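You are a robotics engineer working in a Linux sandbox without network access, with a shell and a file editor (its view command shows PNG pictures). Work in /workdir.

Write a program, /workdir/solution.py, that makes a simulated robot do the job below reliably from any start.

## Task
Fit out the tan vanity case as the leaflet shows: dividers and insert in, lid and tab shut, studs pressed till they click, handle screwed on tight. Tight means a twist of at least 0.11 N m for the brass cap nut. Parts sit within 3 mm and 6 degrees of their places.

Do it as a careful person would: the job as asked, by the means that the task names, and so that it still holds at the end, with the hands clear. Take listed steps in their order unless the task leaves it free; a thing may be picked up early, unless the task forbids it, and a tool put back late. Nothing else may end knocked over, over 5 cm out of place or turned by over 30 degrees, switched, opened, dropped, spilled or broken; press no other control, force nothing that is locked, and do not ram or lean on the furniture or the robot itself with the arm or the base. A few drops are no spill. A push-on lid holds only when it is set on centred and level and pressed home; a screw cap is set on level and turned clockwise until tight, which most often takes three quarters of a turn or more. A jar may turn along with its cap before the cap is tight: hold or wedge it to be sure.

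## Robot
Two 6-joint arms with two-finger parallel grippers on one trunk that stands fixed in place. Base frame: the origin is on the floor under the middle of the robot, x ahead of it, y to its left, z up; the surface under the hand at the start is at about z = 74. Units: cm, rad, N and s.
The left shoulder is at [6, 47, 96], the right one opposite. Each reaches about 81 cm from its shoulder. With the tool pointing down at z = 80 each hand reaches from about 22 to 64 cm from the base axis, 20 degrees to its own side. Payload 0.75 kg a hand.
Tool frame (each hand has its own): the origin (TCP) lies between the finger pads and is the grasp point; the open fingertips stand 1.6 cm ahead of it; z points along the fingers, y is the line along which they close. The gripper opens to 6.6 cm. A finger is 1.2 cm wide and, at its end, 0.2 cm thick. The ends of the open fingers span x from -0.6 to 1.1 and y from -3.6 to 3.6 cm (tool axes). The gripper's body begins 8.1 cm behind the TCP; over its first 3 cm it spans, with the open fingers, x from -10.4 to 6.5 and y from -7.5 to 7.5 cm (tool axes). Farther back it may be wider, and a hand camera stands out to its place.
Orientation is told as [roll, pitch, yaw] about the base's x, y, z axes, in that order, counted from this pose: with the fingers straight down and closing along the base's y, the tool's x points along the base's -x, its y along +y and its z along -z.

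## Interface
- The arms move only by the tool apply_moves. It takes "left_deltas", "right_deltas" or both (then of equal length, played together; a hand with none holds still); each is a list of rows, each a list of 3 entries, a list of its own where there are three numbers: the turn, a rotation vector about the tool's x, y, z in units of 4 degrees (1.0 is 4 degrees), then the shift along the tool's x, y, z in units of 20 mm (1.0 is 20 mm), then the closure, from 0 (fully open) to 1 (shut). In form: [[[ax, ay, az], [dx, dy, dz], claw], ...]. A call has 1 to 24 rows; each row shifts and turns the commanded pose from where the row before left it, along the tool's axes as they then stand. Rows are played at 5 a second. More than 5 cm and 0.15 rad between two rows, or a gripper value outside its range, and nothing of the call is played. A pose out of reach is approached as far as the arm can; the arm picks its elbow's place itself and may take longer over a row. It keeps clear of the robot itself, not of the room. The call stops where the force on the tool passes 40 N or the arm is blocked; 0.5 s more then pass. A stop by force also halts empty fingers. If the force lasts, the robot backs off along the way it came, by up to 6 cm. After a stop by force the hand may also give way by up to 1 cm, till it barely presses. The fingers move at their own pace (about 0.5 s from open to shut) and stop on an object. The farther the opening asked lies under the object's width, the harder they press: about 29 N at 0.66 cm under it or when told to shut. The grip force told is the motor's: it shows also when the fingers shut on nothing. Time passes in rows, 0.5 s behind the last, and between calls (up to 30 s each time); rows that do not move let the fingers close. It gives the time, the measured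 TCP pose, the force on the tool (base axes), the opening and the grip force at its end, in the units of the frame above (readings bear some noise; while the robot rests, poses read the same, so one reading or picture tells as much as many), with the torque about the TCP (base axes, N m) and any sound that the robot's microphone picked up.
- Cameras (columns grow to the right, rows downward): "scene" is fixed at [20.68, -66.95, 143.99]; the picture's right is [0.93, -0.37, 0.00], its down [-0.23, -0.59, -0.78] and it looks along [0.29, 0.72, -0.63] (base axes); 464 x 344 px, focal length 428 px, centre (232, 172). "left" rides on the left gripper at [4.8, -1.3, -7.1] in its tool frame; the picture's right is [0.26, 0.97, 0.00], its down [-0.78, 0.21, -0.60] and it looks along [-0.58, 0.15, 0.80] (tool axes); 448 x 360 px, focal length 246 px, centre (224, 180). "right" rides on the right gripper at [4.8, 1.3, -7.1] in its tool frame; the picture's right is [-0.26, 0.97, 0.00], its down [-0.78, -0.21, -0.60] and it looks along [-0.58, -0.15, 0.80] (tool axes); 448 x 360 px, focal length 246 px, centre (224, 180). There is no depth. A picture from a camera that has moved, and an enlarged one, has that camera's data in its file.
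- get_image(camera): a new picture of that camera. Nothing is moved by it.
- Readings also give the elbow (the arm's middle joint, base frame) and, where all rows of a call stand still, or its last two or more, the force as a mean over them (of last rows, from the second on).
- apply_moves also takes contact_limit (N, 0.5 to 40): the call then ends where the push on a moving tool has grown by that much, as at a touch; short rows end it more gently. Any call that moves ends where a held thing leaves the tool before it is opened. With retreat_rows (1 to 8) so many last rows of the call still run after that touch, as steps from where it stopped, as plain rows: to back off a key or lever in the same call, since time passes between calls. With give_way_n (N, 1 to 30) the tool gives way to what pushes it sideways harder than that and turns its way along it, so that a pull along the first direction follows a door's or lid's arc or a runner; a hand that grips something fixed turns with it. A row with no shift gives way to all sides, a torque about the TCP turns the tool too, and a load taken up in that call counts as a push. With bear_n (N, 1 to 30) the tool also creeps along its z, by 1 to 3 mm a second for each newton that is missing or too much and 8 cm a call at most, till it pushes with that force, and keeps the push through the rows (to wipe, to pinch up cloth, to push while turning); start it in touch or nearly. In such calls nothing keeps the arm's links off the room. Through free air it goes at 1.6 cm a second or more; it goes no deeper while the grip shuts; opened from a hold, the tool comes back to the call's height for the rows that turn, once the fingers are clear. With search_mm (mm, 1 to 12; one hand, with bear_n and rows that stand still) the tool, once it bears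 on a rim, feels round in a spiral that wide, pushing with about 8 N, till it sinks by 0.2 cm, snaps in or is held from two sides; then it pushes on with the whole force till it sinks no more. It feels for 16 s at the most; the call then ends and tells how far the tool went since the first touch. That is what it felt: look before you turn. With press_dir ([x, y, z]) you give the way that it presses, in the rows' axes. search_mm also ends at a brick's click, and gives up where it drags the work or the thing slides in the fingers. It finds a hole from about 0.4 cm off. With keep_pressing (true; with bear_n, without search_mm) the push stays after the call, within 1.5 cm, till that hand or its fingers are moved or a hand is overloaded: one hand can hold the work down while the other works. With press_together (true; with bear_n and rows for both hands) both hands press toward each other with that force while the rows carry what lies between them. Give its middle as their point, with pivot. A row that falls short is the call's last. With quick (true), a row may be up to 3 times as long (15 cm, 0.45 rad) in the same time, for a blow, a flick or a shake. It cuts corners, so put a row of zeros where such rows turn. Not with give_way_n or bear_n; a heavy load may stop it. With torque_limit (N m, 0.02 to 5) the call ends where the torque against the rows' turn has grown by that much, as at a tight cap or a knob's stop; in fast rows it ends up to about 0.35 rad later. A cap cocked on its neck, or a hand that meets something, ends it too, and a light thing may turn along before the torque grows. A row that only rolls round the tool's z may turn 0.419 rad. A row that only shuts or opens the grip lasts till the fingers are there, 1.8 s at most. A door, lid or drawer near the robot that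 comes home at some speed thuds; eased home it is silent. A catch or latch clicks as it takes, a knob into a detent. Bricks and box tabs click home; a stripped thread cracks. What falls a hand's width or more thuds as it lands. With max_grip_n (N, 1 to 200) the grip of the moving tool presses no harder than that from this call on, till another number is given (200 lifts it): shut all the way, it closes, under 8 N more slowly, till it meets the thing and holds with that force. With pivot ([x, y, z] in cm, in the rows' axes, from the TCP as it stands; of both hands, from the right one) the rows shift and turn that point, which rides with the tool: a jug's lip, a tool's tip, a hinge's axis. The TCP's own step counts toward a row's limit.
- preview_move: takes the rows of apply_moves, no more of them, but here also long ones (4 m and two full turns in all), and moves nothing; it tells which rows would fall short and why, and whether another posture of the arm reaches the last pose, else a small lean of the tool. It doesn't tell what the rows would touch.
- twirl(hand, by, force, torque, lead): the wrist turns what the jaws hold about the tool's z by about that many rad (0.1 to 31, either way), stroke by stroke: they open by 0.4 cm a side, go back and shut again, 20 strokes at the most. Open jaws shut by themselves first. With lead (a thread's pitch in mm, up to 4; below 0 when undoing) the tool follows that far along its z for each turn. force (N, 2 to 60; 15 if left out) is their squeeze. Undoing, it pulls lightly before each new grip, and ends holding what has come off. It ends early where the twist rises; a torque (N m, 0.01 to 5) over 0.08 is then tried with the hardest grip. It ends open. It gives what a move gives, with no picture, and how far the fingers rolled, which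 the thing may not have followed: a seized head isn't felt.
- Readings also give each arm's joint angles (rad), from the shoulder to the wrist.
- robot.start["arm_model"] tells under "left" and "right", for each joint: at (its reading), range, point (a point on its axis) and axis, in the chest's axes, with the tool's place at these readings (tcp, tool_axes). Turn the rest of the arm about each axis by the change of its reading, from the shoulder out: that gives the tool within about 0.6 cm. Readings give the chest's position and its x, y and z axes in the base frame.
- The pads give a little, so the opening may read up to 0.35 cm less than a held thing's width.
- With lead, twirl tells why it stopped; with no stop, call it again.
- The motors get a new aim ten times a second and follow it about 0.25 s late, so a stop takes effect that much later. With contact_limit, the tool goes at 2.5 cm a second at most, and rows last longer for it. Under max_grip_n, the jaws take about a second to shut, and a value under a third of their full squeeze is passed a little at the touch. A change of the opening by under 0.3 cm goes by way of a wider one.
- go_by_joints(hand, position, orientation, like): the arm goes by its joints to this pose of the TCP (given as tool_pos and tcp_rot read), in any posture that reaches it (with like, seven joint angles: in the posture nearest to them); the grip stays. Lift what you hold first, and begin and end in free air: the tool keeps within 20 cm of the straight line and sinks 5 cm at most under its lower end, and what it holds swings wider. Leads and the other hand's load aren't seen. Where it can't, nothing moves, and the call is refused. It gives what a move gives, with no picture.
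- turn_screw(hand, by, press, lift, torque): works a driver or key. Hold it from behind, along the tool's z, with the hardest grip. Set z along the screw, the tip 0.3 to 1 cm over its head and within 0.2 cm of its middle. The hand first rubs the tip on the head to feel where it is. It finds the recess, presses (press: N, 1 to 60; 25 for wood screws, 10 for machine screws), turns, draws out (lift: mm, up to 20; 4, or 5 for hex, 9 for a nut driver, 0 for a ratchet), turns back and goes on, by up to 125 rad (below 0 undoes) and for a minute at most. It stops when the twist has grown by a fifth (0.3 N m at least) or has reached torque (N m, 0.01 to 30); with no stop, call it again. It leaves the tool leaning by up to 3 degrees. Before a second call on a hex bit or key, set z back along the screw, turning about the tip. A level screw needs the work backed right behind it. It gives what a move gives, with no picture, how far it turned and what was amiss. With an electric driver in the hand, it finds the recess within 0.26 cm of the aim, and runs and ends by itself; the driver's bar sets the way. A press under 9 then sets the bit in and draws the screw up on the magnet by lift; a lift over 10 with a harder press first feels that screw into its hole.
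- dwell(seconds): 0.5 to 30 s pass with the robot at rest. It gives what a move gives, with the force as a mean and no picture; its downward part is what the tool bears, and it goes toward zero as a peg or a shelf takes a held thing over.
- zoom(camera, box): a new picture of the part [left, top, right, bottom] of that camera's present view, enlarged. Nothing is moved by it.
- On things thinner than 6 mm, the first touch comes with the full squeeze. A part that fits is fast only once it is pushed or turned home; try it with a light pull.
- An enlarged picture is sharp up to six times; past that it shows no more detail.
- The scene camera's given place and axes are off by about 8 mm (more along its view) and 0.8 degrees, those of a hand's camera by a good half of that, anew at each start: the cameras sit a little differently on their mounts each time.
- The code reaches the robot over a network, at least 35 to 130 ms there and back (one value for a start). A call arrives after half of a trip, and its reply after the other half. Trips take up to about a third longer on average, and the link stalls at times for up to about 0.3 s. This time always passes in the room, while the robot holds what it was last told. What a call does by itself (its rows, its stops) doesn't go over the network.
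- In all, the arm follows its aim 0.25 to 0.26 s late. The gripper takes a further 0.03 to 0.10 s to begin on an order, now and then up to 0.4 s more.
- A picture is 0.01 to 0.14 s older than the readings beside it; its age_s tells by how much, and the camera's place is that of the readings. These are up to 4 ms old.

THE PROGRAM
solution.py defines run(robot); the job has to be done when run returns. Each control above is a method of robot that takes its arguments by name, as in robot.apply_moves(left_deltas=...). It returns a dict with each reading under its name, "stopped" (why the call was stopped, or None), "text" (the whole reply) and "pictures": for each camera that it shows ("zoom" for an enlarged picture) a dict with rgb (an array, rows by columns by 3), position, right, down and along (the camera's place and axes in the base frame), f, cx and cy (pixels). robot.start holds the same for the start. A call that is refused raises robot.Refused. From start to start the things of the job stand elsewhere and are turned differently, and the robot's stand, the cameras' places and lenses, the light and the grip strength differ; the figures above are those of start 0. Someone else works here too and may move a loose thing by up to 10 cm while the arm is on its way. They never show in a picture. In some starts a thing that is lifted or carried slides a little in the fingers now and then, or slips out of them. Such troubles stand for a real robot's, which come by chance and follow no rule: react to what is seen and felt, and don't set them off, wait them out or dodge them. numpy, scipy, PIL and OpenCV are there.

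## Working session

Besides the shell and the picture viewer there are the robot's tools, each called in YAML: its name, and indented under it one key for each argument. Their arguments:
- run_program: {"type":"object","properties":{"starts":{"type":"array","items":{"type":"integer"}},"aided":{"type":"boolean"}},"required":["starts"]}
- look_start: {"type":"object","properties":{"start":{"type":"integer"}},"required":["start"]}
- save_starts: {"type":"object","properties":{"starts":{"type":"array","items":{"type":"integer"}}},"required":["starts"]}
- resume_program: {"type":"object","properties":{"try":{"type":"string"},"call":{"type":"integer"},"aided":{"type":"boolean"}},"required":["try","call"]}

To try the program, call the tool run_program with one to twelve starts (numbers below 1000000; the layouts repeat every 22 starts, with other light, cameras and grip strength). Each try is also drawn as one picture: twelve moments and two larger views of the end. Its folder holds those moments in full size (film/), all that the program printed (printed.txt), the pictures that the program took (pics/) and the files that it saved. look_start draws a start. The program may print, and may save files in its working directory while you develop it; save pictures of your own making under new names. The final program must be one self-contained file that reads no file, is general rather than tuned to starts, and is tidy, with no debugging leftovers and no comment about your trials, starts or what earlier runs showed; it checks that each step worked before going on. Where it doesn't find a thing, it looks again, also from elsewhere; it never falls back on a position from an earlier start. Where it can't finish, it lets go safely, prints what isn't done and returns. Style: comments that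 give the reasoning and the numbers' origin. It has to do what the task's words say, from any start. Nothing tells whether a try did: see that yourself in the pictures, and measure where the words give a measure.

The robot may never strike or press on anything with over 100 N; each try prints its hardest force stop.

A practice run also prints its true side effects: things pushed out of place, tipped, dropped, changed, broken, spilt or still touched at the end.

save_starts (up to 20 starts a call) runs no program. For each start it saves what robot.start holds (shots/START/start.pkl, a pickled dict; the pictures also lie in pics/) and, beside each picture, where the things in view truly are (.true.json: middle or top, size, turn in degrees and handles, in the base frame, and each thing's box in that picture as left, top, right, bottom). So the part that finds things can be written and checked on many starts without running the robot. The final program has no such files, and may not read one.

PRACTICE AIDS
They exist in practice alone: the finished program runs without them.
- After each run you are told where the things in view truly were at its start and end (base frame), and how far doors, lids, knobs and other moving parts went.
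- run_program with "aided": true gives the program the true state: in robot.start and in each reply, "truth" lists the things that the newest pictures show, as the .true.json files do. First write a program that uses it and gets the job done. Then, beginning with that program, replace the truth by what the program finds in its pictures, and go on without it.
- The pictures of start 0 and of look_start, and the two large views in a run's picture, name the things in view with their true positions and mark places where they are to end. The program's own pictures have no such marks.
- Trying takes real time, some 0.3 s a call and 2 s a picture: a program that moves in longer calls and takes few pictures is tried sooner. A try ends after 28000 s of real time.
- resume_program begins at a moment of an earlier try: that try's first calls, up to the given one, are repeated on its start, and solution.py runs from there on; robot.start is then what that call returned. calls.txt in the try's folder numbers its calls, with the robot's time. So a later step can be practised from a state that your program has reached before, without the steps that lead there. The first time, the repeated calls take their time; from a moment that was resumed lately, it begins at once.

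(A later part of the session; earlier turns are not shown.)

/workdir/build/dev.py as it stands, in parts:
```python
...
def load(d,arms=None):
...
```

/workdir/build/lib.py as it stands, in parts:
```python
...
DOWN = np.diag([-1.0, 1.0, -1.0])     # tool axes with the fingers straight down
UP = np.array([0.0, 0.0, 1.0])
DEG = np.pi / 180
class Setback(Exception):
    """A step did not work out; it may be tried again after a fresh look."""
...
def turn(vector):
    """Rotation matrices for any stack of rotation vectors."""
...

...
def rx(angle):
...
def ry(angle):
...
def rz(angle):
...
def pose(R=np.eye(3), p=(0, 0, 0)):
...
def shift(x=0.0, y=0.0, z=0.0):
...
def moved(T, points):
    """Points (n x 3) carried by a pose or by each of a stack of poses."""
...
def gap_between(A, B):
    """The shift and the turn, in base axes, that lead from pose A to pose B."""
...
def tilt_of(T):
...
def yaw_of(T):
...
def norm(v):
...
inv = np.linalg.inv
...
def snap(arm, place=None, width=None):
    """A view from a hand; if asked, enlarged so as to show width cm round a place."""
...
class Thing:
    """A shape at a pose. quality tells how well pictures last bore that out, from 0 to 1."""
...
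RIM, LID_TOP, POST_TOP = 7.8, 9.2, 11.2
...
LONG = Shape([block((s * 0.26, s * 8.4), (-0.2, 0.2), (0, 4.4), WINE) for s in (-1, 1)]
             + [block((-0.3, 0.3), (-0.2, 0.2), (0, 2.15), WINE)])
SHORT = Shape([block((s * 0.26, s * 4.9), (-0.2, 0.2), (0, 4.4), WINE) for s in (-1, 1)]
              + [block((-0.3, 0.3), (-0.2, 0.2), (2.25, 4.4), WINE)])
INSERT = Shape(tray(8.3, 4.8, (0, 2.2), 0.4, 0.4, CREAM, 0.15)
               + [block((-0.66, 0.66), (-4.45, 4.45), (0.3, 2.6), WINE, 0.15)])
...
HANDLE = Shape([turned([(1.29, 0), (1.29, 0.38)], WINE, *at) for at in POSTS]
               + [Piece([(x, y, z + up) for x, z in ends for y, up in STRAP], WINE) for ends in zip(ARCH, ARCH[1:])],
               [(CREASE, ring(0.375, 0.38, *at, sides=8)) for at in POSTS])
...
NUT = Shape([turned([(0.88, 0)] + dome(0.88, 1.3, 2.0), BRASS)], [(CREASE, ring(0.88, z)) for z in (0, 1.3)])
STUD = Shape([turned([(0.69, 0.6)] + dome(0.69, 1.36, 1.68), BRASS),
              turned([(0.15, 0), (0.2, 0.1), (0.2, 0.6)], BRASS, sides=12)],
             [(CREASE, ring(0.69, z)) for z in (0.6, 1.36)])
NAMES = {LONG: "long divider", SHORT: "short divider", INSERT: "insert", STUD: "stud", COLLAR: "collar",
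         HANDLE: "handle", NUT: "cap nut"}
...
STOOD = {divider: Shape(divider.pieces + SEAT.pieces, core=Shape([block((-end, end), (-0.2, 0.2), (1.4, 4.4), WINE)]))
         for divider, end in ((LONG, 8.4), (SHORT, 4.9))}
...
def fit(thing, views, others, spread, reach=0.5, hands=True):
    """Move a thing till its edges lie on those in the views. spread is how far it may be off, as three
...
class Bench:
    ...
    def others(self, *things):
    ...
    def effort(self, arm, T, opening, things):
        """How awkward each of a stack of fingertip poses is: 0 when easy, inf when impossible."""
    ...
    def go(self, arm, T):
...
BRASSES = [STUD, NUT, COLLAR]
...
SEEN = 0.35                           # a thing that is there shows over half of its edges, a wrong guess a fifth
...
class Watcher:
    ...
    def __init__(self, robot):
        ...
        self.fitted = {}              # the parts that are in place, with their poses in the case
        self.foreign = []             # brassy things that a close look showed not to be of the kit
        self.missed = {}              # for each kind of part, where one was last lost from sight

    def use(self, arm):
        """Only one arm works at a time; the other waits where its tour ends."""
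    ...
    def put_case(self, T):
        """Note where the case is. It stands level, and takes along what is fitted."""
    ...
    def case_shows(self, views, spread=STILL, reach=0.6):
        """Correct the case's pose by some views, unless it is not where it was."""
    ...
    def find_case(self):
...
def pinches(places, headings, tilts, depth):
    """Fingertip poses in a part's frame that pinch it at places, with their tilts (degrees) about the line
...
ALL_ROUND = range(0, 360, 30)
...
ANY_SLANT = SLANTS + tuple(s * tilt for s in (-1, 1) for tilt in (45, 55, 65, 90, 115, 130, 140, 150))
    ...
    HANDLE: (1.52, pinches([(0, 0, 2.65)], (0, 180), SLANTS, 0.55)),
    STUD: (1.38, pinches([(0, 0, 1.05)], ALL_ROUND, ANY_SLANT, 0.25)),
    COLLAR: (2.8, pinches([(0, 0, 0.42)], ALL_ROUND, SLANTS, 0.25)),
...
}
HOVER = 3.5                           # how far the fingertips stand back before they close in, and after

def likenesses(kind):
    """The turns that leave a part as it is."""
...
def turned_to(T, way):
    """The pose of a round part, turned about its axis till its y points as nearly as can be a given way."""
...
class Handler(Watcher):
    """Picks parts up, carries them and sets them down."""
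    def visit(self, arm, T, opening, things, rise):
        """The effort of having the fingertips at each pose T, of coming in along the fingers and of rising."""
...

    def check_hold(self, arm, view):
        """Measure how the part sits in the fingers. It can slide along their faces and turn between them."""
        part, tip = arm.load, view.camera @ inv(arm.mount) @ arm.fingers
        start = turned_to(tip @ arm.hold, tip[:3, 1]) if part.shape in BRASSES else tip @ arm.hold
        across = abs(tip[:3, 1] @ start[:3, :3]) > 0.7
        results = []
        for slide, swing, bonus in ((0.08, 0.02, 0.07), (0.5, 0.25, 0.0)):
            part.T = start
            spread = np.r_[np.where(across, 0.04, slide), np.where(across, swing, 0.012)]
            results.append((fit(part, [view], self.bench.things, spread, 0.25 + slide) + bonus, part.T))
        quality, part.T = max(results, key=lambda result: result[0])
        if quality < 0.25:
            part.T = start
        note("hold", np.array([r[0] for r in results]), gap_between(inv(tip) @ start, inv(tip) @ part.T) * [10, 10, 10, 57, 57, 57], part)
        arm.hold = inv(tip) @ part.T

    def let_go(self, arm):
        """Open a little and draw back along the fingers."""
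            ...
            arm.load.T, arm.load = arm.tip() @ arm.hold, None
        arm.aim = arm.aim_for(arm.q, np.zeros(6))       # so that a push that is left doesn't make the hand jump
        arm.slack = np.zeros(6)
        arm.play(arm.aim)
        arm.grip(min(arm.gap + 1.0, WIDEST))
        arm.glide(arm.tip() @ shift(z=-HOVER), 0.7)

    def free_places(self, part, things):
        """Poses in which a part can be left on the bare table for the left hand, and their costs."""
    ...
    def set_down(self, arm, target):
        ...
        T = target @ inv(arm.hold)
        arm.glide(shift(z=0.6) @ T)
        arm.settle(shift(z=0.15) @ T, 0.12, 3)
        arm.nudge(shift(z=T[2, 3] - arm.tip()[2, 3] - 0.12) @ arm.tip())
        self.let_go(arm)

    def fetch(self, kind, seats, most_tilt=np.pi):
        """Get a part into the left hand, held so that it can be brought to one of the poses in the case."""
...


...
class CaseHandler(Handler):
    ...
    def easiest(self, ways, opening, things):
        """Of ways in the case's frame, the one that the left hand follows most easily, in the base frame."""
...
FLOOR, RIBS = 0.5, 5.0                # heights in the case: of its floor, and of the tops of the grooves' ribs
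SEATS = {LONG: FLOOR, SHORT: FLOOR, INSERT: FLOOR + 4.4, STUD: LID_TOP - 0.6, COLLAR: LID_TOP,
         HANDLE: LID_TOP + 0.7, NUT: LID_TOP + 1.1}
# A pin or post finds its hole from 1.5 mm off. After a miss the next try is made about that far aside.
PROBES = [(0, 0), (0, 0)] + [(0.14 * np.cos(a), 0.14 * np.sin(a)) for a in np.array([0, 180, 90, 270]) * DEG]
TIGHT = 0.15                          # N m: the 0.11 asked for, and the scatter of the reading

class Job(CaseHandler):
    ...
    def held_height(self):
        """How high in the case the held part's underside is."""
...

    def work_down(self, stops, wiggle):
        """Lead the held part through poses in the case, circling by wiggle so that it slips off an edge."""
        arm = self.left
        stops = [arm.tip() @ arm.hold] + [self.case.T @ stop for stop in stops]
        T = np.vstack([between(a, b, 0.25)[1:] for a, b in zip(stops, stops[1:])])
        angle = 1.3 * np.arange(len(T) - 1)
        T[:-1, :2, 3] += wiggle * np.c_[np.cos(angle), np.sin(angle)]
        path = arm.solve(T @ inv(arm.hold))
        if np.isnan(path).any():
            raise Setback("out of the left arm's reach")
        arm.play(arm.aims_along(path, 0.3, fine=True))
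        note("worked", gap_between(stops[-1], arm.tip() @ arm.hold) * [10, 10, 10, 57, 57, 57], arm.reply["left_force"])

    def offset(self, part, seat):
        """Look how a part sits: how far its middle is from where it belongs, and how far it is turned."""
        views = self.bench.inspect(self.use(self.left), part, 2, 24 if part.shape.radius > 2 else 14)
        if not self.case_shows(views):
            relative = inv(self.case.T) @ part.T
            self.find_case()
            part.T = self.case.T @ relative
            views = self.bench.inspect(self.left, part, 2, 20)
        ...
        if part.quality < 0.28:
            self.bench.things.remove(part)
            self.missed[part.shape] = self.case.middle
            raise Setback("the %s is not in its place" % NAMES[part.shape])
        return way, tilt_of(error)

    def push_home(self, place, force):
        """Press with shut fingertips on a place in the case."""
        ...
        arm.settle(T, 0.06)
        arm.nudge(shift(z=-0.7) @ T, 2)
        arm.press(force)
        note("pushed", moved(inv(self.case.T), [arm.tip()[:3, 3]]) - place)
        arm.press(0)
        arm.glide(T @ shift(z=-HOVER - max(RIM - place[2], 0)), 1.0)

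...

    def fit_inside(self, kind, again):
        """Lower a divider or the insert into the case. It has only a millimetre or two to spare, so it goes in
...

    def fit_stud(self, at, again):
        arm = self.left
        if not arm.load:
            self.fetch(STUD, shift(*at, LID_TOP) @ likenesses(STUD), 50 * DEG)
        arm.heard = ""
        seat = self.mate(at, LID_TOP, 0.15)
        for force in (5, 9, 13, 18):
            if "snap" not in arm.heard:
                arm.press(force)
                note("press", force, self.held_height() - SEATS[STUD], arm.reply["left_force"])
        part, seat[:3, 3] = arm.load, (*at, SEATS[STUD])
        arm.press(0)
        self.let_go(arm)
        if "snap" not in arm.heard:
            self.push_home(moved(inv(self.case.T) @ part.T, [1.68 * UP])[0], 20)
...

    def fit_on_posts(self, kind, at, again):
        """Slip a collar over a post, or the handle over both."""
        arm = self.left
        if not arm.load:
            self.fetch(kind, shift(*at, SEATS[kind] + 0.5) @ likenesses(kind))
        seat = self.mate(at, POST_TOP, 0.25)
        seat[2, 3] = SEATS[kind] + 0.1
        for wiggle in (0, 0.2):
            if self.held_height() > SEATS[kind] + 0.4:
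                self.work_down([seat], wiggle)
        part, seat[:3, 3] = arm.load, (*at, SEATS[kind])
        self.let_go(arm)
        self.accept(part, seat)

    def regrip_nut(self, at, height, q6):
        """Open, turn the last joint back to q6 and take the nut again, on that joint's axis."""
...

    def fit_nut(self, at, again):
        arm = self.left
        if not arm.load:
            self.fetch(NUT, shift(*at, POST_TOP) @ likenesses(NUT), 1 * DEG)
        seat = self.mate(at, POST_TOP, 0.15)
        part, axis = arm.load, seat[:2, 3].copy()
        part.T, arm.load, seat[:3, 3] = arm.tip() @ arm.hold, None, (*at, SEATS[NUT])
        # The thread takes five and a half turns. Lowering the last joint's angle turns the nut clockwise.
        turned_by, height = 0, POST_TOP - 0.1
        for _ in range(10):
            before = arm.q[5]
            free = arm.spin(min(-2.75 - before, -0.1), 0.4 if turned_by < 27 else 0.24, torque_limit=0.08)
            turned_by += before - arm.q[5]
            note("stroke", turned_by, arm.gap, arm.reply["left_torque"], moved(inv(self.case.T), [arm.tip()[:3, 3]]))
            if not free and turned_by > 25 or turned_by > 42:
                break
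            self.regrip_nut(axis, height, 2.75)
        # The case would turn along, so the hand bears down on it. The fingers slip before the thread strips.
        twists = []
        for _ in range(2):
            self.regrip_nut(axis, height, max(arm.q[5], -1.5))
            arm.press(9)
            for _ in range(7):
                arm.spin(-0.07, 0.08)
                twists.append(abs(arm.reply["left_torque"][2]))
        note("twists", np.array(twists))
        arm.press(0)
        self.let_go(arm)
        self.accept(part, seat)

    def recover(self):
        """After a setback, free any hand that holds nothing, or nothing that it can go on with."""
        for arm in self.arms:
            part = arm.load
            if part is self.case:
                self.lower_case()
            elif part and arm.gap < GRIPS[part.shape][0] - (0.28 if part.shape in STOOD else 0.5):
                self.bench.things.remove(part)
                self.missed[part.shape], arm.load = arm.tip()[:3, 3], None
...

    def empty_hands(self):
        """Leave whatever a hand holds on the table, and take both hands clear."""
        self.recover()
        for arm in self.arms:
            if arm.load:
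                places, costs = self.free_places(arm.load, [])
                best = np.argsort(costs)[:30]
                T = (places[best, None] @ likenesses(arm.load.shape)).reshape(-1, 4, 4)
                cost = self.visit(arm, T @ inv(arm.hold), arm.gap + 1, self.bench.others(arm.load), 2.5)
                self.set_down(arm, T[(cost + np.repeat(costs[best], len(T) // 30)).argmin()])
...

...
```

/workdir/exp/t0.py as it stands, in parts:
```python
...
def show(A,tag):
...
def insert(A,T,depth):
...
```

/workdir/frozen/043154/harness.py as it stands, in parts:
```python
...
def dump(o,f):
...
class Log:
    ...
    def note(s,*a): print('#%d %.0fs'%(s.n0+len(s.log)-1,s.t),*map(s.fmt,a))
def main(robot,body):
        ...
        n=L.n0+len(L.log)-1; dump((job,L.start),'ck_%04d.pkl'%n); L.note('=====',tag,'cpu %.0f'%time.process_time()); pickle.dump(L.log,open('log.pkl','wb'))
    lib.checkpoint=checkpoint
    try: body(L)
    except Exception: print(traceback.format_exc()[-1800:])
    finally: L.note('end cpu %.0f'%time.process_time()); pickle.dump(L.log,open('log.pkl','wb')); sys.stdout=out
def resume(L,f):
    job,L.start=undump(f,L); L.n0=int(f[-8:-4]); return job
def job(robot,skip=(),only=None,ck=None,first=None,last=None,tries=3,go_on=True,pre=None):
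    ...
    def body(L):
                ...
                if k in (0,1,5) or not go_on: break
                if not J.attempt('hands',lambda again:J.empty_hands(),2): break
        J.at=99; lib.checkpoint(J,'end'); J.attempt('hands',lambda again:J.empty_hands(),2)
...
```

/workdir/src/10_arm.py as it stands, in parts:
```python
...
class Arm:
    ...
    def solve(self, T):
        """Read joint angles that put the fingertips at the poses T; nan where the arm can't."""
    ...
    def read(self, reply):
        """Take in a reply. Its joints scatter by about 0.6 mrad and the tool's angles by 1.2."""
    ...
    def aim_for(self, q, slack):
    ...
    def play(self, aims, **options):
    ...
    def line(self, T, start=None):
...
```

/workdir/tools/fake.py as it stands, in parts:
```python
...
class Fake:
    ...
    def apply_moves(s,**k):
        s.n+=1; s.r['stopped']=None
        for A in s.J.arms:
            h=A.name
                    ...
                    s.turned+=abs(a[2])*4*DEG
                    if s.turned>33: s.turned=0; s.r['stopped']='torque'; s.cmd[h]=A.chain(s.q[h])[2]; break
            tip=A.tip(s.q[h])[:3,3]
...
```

```bash
cd /workdir; df -h /workdir | tail -1; du -sh runs; python - <<'E'
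import sys; sys.path.insert(0,'/workdir/tools'); from ed import *
sub('''        self.foreign = []  ''','''        self.placed = None            # a part and its seat, from when it is let go there till it is found to sit
        self.foreign = []  ''')
sub("pinches([(0, 0, 1.05)], ALL_ROUND, ANY_SLANT, 0.25)","pinches([(0, 0, 1.1)], ALL_ROUND, ANY_SLANT, 0.25)")
func('check_hold','''    def check_hold(self, arm, view):
        """Measure how the part sits in the fingers. It can slide along their faces and turn between them.
        The farther a trial strays from what was believed, the better it must fit the picture."""
        part, tip = arm.load, view.camera @ inv(arm.mount) @ arm.fingers
        start = turned_to(tip @ arm.hold, tip[:3, 1]) if part.shape in BRASSES else tip @ arm.hold
        across, results = abs(tip[:3, 1] @ start[:3, :3]) > 0.7, [(0.2, start)]
        for sunk, swung, slide, swing, handicap in HOLD_TRIALS:
            part.T = tip @ pose(ry(swung), sunk * UP) @ inv(tip) @ start
            spread = np.r_[np.where(across, 0.04, slide), np.where(across, swing, 0.012)]
            results.append((fit(part, [view], self.bench.things, spread, 0.25 + slide) - handicap, part.T))
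        _, part.T = max(results, key=lambda result: result[0])
        note("hold", np.array([r[0] for r in results[1:]]), gap_between(inv(tip) @ start, inv(tip) @ part.T)[[0, 2, 4]] * [10, 10, 57], part)
        arm.hold = inv(tip) @ part.T
''')
sub('''HOVER = 3.5 ''','''# Trials for a held part: how far it has sunk and swung, the spreads of both, and a handicap.
HOLD_TRIALS = [(0, 0, 0.08, 0.02, 0), (0, 0, 0.4, 0.03, 0.04), (0, 0, 0.4, 0.2, 0.08), (0.7, 0, 0.4, 0.1, 0.07),
               (0.2, -0.6, 0.3, 0.2, 0.12), (0.2, 0.6, 0.3, 0.2, 0.12)]
HOVER = 3.5 ''')
sub('''        arm.aim = arm.aim_for(arm.q, np.zeros(6))       # so that a push that is left doesn't make the hand jump
        arm.slack = np.zeros(6)
        arm.play(arm.aim)
''','''        arm.press(0, 2)               # so that a push that is left doesn't make the hand jump
''')
func('hover','''    def look_down(self):
        """Views past the held part, by which its hold is measured."""
        arm = self.left
        views = [snap(arm)]
        if arm.load.shape in BRASSES:
            views.append(snap(arm, moved(arm.tip(), [(0.5, 0, 0.5)])[0], 7))
        self.check_hold(arm, views[-1])
        return views

    def hover(self, seats, height, aside=0.0):
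        """Bring the held part over the easiest of its seats in the case. With the hand standing aside,
        the camera sees past the part. Measures part and case, and returns that seat."""
        arm, part = self.left, self.left.load
        for _ in range(2):
            low = self.case.T @ seats @ inv(arm.hold)
            high = shift(z=height) @ low @ shift(-aside)
            cost = sum(self.bench.effort(arm, T, arm.gap + 1, self.bench.others(part)) for T in (low, high))
            cost += 0.2 * np.nan_to_num(abs(arm.solve(high) - arm.q).max(1))
            if np.isinf(cost.min()):
                self.put_aside(arm)
                raise Setback("the %s can't be brought to its place as it was held" % NAMES[part.shape])
            self.bench.go(arm, high[cost.argmin()])
            seat, views = seats[cost.argmin()], self.look_down()
            # The insert fills the whole picture; for it, the last look at the case must do.
            if part.shape is INSERT or self.case_shows(views, [0.15, 0.15, 0.04, 0.002, 0.002, 0.008], 0.4):
                return turned_to(seat, (inv(self.case.T) @ part.T)[:3, 1]) if part.shape in BRASSES else seat
            self.find_case()
        raise Setback("the case doesn't show where it should")
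''')
func('work_down','''    def work_down(self, stops, wiggle):
        """Lead the held part through poses in the case, circling by wiggle so that it slips off an edge.
        Each mm that it lags behind costs 1.5 N, so that is checked after each cm. Tells whether it arrived."""
        arm = self.left
        stops = [arm.tip() @ arm.hold] + [self.case.T @ stop for stop in stops]
        T = np.vstack([between(a, b, 0.25)[1:] for a, b in zip(stops, stops[1:])])
        angle = 1.3 * np.arange(len(T) - 1)
        T[:-1, :2, 3] += wiggle * np.c_[np.cos(angle), np.sin(angle)]
        path = arm.solve(T @ inv(arm.hold))
        if np.isnan(path).any():
            raise Setback("out of the left arm's reach")
        for piece in np.array_split(path, -(-len(path) // 4)):
            arm.play(arm.aims_along(piece, 0.3, fine=True))
            lag = (arm.tip() - arm.tip(piece[-1]))[2, 3]
            if lag > 0.55:
                arm.press(0, 2)
                break
        note("worked", lag, gap_between(stops[-1], arm.tip() @ arm.hold) * [10, 10, 10, 57, 57, 57], arm.reply["left_force"])
        return lag < 0.4
''')
sub('''            self.bench.things.remove(part)
            self.missed[part.shape] = self.case.middle
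''','''            self.bench.things.remove(part)
            self.missed[part.shape], self.placed = self.case.middle, None
''')
sub('''        arm.press(0)
        arm.glide(T @ shift(z=-HOVER''','''        arm.glide(T @ shift(z=-HOVER''')
sub('''        arm.nudge(shift(z=-0.7) @ T, 2)
''','''        arm.glide(shift(z=-0.8) @ T, 0.3)
''')
func('accept','''    def place(self, seat):
        """Note that the held part is at its seat, and no longer goes with the hand."""
        arm = self.left
        self.placed, arm.load.T, arm.load = (arm.load, seat), arm.tip() @ arm.hold, None

    def accept(self, force=0):
        """Make sure that the part just placed sits right. One that stands proud is pressed home, and so is a stud
        that has not been heard to snap in, or has popped out again."""
        part, seat = self.placed
        for attempt in range(4):
            way, lean = self.offset(part, seat)
            fast = part.shape is not STUD or self.left.heard.rfind("snap") > self.left.heard.rfind("pop") or attempt == 3
            if norm(way) < 0.22 and lean < 5 * DEG and fast:          # the task allows 3 mm and 6 degrees
                self.fitted[part], self.placed = seat, None
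                return self.put_case(self.case.T)
            if not force or attempt == 3 or norm(way[:2]) > 0.35 or lean > 12 * DEG:
                self.placed = None
                raise Setback("the %s doesn't sit in its place" % NAMES[part.shape])
            top = [1.0 * (part.shape is LONG), 0, part.shape.corners[:, 2].max()]
            self.push_home(moved(inv(self.case.T) @ part.T, [top])[0], force + 3 * attempt)
''')
func('fit_inside','''    def lower_inside(self, kind):
        """Lower a divider or the insert into the case. It has only a millimetre or two to spare, so it goes in
        askew: one end dips in well clear of the wall and is laid against it, and then the other end can't catch."""
        arm = self.left
        # Holding the long divider, the hand's rail would meet the open lid, so it leans away from it.
        lowest = pose(rx(4 * DEG * (kind is LONG)), RELEASES[kind] * UP)
        seats = lowest @ pose(rz(np.pi / 2 * (kind is SHORT))) @ likenesses(kind)
        if not arm.load:
            self.fetch(kind, seats)
        low = self.hover(seats, RIM + 1.8 - RELEASES[kind])
        seat = shift(z=RIM - RELEASES[kind]) @ low
        side = np.array([1.0, 1.0 * (kind is INSERT), 0])             # the end or corner that leads, in the part
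        side *= np.sign((seat[:3, :3] @ side)[1] - 1e-6) * -1         # toward the front: the hand tips from the lid
        askew = seat @ pose(turn(0.5 * np.cross(UP, side / kind.corners.max(0))))
        dip = 0.5 * abs(side).sum()
        start = self.case.T @ shift(z=dip + 0.4) @ askew @ shift(*-0.25 * side) @ inv(arm.hold)
        arm.glide(start)
        arm.settle(start, 0.08)
        entry = [shift(z=dip - 0.6) @ askew @ shift(*aside * side) for aside in (-0.25, 0.2)]
        going = self.work_down(entry + [shift(z=-0.7) @ seat @ shift(*0.1 * side), shift(z=-1.3) @ seat], 0)
        self.look_down()
        # The hand steadies itself just over the ribs, where a divider must find its grooves.
        for height in [RIBS + 0.3, RIBS - 1.2] * (kind in STOOD) + [RELEASES[kind]] * (kind is not LONG):
            stop = shift(z=height - RIM) @ seat
            going = going and (self.work_down([stop], 0) or self.work_down([stop], 0.25))
            if going and height > RIBS:
                arm.settle(self.case.T @ stop @ inv(arm.hold), 0.08, 3)
        self.look_down()
        if self.held_height() > max(RIBS - 0.4, SEATS[kind] + 1.5) or tilt_of(arm.load.T) > 9 * DEG:
            arm.glide(shift(z=RIM + 2.5 - self.held_height()) @ arm.tip())
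            raise Setback("the %s caught on the way in" % NAMES[kind])
        self.place(shift(z=SEATS[kind]) @ inv(lowest) @ low)
        self.let_go(arm)

    def fit_inside(self, kind, again):
        if not self.placed:
            if again:
                self.find_case()
            self.lower_inside(kind)
        self.accept(8)
''')
sub('''# A pin or post finds its hole from 1.5 mm off. After a miss the next try is made about that far aside.
PROBES = [(0, 0), (0, 0)] + [(0.14 * np.cos(a), 0.14 * np.sin(a))''','''# Dividers are let go once their grooves guide them, before the hand meets the lid or the other divider.
RELEASES = {LONG: RIBS - 1.2, SHORT: FLOOR + 0.9, INSERT: SEATS[INSERT]}
# A pin or post finds its hole from about 1 mm off. After two misses the next tries are made that far aside.
PROBES = [(0, 0), (0, 0)] + [(0.11 * np.cos(a), 0.11 * np.sin(a))''')
func('mate','''    def seen_height(self):
        """The held part's height in the case by sight. A push bends the arm by more than its readings show."""
        case = Thing(self.case.shape, self.case.T)
        quality = fit(case, self.look_down(), self.bench.others(self.case), [0.15, 0.15, 0.25, 0.005, 0.005, 0.008], 0.4)
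        note("seen", quality, gap_between(self.case.T, case.T) * [10, 10, 10, 57, 57, 57], (inv(case.T) @ self.left.load.T)[:3, 3])
        return (inv(case.T) @ self.left.load.T)[2, 3] if quality > SEEN else self.held_height() + 0.1

    def mate(self, at, entry, sure):
        """Start the held part on a post or in a hole, whose mouth it meets at the height entry. It has
        found it if it sinks by sure. Sliding about would drag the case along, so the hand pecks.
        Returns the part's seat."""
        arm, kind = self.left, self.left.load.shape
        for probe in PROBES:
            seat = self.hover(shift(*at, entry) @ likenesses(kind), 1.5, 1.2 * (kind is not HANDLE))
            T = shift(*probe) @ self.case.T @ seat @ inv(arm.hold)
            arm.play(arm.aims_along(arm.line(shift(z=0.5) @ T, shift(z=1.2) @ T), 0.5, fine=True))
            arm.heard = ""
            arm.dip(T, sure + 0.5)
            note("peck", self.held_height() - entry, gap_between(T, arm.tip()) * [10, 10, 10, 57, 57, 57], arm.reply["left_force"])
            if "snap" in arm.heard or self.seen_height() < entry - sure:
                return pose(seat[:3, :3], (*at, SEATS[kind]))
            arm.glide(shift(z=1.5) @ T)
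        raise Setback("the %s did not find its place" % NAMES[kind])
''')
func('fit_stud','''    def fit_stud(self, at, again):
        arm = self.left
        if not self.placed:
            if not arm.load:
                self.fetch(STUD, shift(*at, LID_TOP) @ likenesses(STUD), 50 * DEG)
            seat = self.mate(at, LID_TOP, 0.22)
            for force in (8, 15):
                if "snap" not in arm.heard:
                    arm.press(force)
                    note("press", force, self.held_height() - SEATS[STUD], arm.reply["left_force"])
            self.place(seat)
            self.let_go(arm)
        self.accept(18)
''')
func('fit_on_posts','''    def fit_on_posts(self, kind, at, again):
        """Slip a collar over a post, or the handle over both."""
        if not self.placed:
            if not self.left.load:
                self.fetch(kind, shift(*at, SEATS[kind] + 0.5) @ likenesses(kind))
            seat = self.mate(at, POST_TOP, 0.25)
            if not self.work_down([shift(z=0.1) @ seat], 0):
                self.work_down([shift(z=0.1) @ seat], 0.2)
            self.place(seat)
            self.let_go(self.left)
        self.accept()
''')
func('regrip_nut','''    def nut_grip(self, axis, heading):
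        """Where the fingertips hold a nut on its post: near its foot, and with the last joint's axis through it."""
        height = SEATS[NUT] + 0.5 + PITCH * max(THREAD - self.wound, 0)
        return pose(rz(heading) @ DOWN, moved(self.case.T, [(*axis, height)])[0]) @ shift(0.3)

    def regrip_nut(self, axis, q6):
        """Open, turn the last joint back to q6 and take the nut again."""
        arm = self.left
        arm.press(0, 1)
        arm.grip(2.6)
        arm.spin(q6 - arm.q[5], 0.41)
        arm.settle(self.nut_grip(axis, yaw_of(arm.tip() @ pose(DOWN))), 0.07, 4)
        if not 1.35 < arm.grip(0) < 1.95:
            raise Setback("the fingers missed the cap nut")
''')
func('fit_nut','''    def fit_nut(self, at, again):
        arm = self.left
        if self.placed:
            way, lean = self.offset(*self.placed)
            if norm(way[:2]) > 0.3 or lean > 10 * DEG:
                self.placed = None
                raise Setback("the cap nut is not on its post")
            T = self.easiest(inv(self.case.T) @ self.nut_grip(at, np.arange(6.0))[:, None], 2.6, [self.case])[0]
            arm.opening = 2.6
            self.bench.go(arm, T @ shift(z=-HOVER))
            arm.glide(T)
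            self.regrip_nut(at, 2.75)
        else:
            if not arm.load:
                self.fetch(NUT, shift(*at, POST_TOP) @ likenesses(NUT), 1 * DEG)
            self.place(self.mate(at, POST_TOP, 0.13))
            self.wound = 0
        # Lowering the last joint's angle turns the nut clockwise.
        for _ in range(10):
            before = arm.q[5]
            free = arm.spin(-np.clip(THREAD + 0.3 - self.wound, 0.1, max(before + 2.75, 0.1)), 0.4, torque_limit=0.08)
            self.wound += before - arm.q[5]
            note("stroke", self.wound, arm.gap, arm.reply["left_torque"], moved(inv(self.case.T), [arm.tip()[:3, 3]]))
            if self.wound > THREAD - 0.3:
                break
            self.regrip_nut(at, 2.75)
        # The case would turn along, so the hand bears down on it.
        for force in TWIST_TEST:
            self.regrip_nut(at, max(arm.q[5], -1.5))
            arm.press(force)
            twists = []
            for _ in range(7):
                arm.spin(-0.07, 0.08)
                twists.append(arm.reply["left_torque"] @ -arm.command[:3, 2])
            note("twists", force, np.array(twists), arm.gap, arm.reply["left_force"])
        self.let_go(arm)
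        self.accept()
''')
sub('''TIGHT = 0.15 ''','''THREAD, PITCH = 12 * np.pi, 0.1 / (2 * np.pi)       # a nut reaches its seat after six turns of 1 mm
TWIST_TEST = (10, 10)
TIGHT = 0.15 ''')
func('empty_hands','''    def empty_hands(self):
        """Leave whatever a hand holds on the table, and take both hands clear."""
        self.recover()
        for arm in self.arms:
            if arm.load:
                self.put_aside(arm)
        for arm in self.arms:
            self.use(arm)
''')
sub('''    def fetch(self''','''    def put_aside(self, arm):
        """Stand what a hand holds on the bare table."""
        places, costs = self.free_places(arm.load, [])
        best = np.argsort(costs)[:30]
        T = places[best, None] @ likenesses(arm.load.shape)
        cost = self.visit(arm, T @ inv(arm.hold), arm.gap + 1, self.bench.others(arm.load), 2.5) + costs[best, None]
        self.set_down(arm, T.reshape(-1, 4, 4)[cost.argmin()])

    def fetch(self''')
sub('''        arm.nudge(shift(z=T[2, 3] - arm.tip()[2, 3] - 0.12) @ arm.tip())
''','''        arm.dip(T, 0.1)
''')
sub('''        arm.glide(shift(z=0.6) @ T)
        arm.settle(shift(z=0.15) @ T, 0.12, 3)
''','''        arm.glide(shift(z=0.5) @ T)
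''')
E
python - <<'E'
s=open('/workdir/tools/fake.py').read()
s=s.replace("s.r['stopped']=None\n","s.r['stopped']=None; s.r['text']=''\n").replace("s.turned>33","s.turned>37.8")
open('/workdir/tools/fake.py','w').write(s)
s=open('/workdir/build/harness.py').read()
s=s.replace("    lib.checkpoint=checkpoint\n","""    lib.checkpoint=checkpoint
    ch=lib.Handler.check_hold
    def check_hold(job,arm,view):
        dump((view,job.bench.things,L.truth,job.case),'hold_%04d.pkl'%(L.n0+len(L.log)-1)); return ch(job,arm,view)
    lib.Handler.check_hold=check_hold
""")
open('/workdir/build/harness.py','w').write(s)
E
tools/fk 0 1 2 3 5 6 7 8 9 10 11
```

```text
/dev/vda        252G  2.9G   79G   4% /
1.3G	runsTraceback (most recent call last):
  File "<stdin>", line 48, in <module>
  File "/workdir/build/lib.py", line 2201, in attempt
    step(again=number > 0)
    ~~~~^^^^^^^^^^^^^^^^^^
  File "/workdir/build/lib.py", line 2051, in fit_inside
    if not self.placed:
           ^^^^^^^^^^^
AttributeError: 'Job' object has no attribute 'placed'. Did you mean: 'place'?
Traceback (most recent call last):
  File "<stdin>", line 48, in <module>
  File "/workdir/build/lib.py", line 2201, in attempt
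    step(again=number > 0)
    ~~~~^^^^^^^^^^^^^^^^^^
  File "/workdir/build/lib.py", line 2051, in fit_inside
    if not self.placed:
           ^^^^^^^^^^^
AttributeError: 'Job' object has no attribute 'placed'. Did you mean: 'place'?
```

```bash
cd /workdir; wc -l src/*; cat tools/fk; cat tools/fake.py
```

```text
    89 src/00_head.py
   285 src/10_arm.py
    58 src/20_view.py
   108 src/30_calib.py
   150 src/40_shapes.py
    72 src/45_kit.py
   132 src/50_fit.py
   126 src/55_find.py
   186 src/60_bench.py
   209 src/65_sight.py
   199 src/70_hands.py
   272 src/75_case.py
   328 src/80_job.py
  2214 total
#!/bin/bash
cd /workdir; tools/mk; cd build; export OMP_NUM_THREADS=1 OPENBLAS_NUM_THREADS=1
a=; b=; for s in "$@"; do f=$(ls /workdir/runs/*_start$s/ck_00[78]?.pkl | sort -t/ -k4,4r -k5,5 | head -1); t="$a $f"; a=$b; b=$t; done
CK="$a" python - <../tools/fake.py & CK="$b" python - <../tools/fake.py; wait
# kinematic stand-in with believing "perception": catches coding errors and planner dead ends. usage: fake.py ckfile... ; env V=1 for notes
from dev import *
import harness, traceback
class Fake:
    class Refused(Exception): pass
    def __init__(s,J,start):
        s.J,s.start,s.t,s.n=J,start,0,0; s.r=dict(J.left.reply); s.r.update({k:v for k,v in J.right.reply.items() if k.startswith('right')}); s.cmd={a.name:a.command.copy() for a in J.arms}; s.q={a.name:a.q.copy() for a in J.arms}; s.gap={a.name:a.gap for a in J.arms}; s.shut={a.name:False for a in J.arms}; s.turned=0
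        for a in J.arms: a.robot=s
    def apply_moves(s,**k):
        s.n+=1; s.r['stopped']=None; s.r['text']=''
        for A in s.J.arms:
            h=A.name
            if h+'_deltas' not in k: continue
            assert 1<=len(k[h+'_deltas'])<=24
            for a,t,c in k[h+'_deltas']:
                assert norm(t)*2<=5 and norm(a)*4*DEG<=(0.15 if any(a[:2]) or any(t) else .419) and 0<=c<=1,(a,t,c)
                s.cmd[h]=s.cmd[h]@pose(turn(np.array(a)*4*DEG),np.array(t)*2); q=A.unchain(s.cmd[h]); assert not np.isnan(q).any()
                assert abs(q-s.q[h]).max()<1.5,('jump',q,s.q[h])
                s.q[h]=np.clip(s.q[h],2*q-A.aim_for(q,np.ones(6)),2*q-A.aim_for(q,-np.ones(6))); s.t+=.2
                if 'torque_limit' in k:
                    s.turned+=abs(a[2])*4*DEG
                    if s.turned>37.8: s.turned=0; s.r['stopped']='torque'; s.cmd[h]=A.chain(s.q[h])[2]; break
            tip=A.tip(s.q[h])[:3,3]
            if c<1: s.gap[h]=6.6*(1-c)
            elif not s.shut[h]:
                t=min((t for t in s.J.bench.things if t.shape is not SEAT),key=lambda t:t.distance(tip[None])[0]-.9*(t.shape is NUT))
                s.gap[h]=2.9 if k.get('max_grip_n',200)<50 else 0 if len(k[h+'_deltas'])>1 else (1.4 if tip[2]>86 else .5) if t is s.J.case else GRIPS[kind_of(t)][0]-.1
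            s.shut[h]=c==1
            T=A.chain(s.q[h])[2]; s.r.update({h+'_tool_pos':T[:3,3],h+'_tcp_rot':Rotation.from_matrix(T[:3,:3]@DOWN).as_euler('xyz'),h+'_joint angles':np.insert(s.q[h],2,0),h+'_opening':s.gap[h],h+'_torque':[0,0,.2]})
        s.t+=.65; s.r['time']=s.t; s.r['heard']='click snap'; return dict(s.r)
    def get_image(s,camera,box=None):
        A=s.J.arms[camera=='right']; C=A.chain(s.q[camera])[2]@A.told_mount; p=dict(s.start['pictures'][camera],right=C[:3,0],down=C[:3,1],along=C[:3,2],position=C[:3,3]); s.t+=.3
        return {'pictures':{camera:p,'zoom':p}}
    zoom=get_image
def believe(t,views,others,spread,reach=.5,hands=True):
    assert len(spread)==6 and len(views); c=J.case; ang=-turn_vector((inv(c.T)@t.T)[:3,:3])[0]; lid=LID_OPEN*(c.shape is OPEN)
    if t.shape is OPEN and c.shape is not OPEN: return .1
    if t.shape is BARE_LID: return .6-.2*abs(ang-lid)
    if t.shape is TAB: return .6-.2*abs((ang-lid-TAB_OPEN*(c.shape is not SHUT)+np.pi)%(2*np.pi)-np.pi)
    return .6
lib.fit=believe; lib.Watcher.count_brass=lambda s,v,b:None
L=harness.Log.__new__(harness.Log); L.truth=None; L.log=[0]; L.n0=L.t=0
for f in os.environ['CK'].split():
    J,start=undump(f); F=Fake(J,start); ev=[]; t0=time.time()
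    lib.note=L.note if os.environ.get('V') else lambda *a:ev.append('%s%.0f'%(a[1][0],a[2]) if a[0]=='relay' else '%.0f'%a[1] if a[0]=='fetch' else '')
    for name,step in list(J.steps())[J.at:]:
        ev.append(name.split()[-1][:4] if name[:3]=='the' else name[:4])
        if not J.attempt(name,step,1): J.attempt('hands',lambda again:J.empty_hands(),1)
    J.empty_hands(); print(f.split('/')[-2],' '.join(filter(None,ev)),'| %.0f s, cpu %.0f'%(F.t,time.time()-t0))
```

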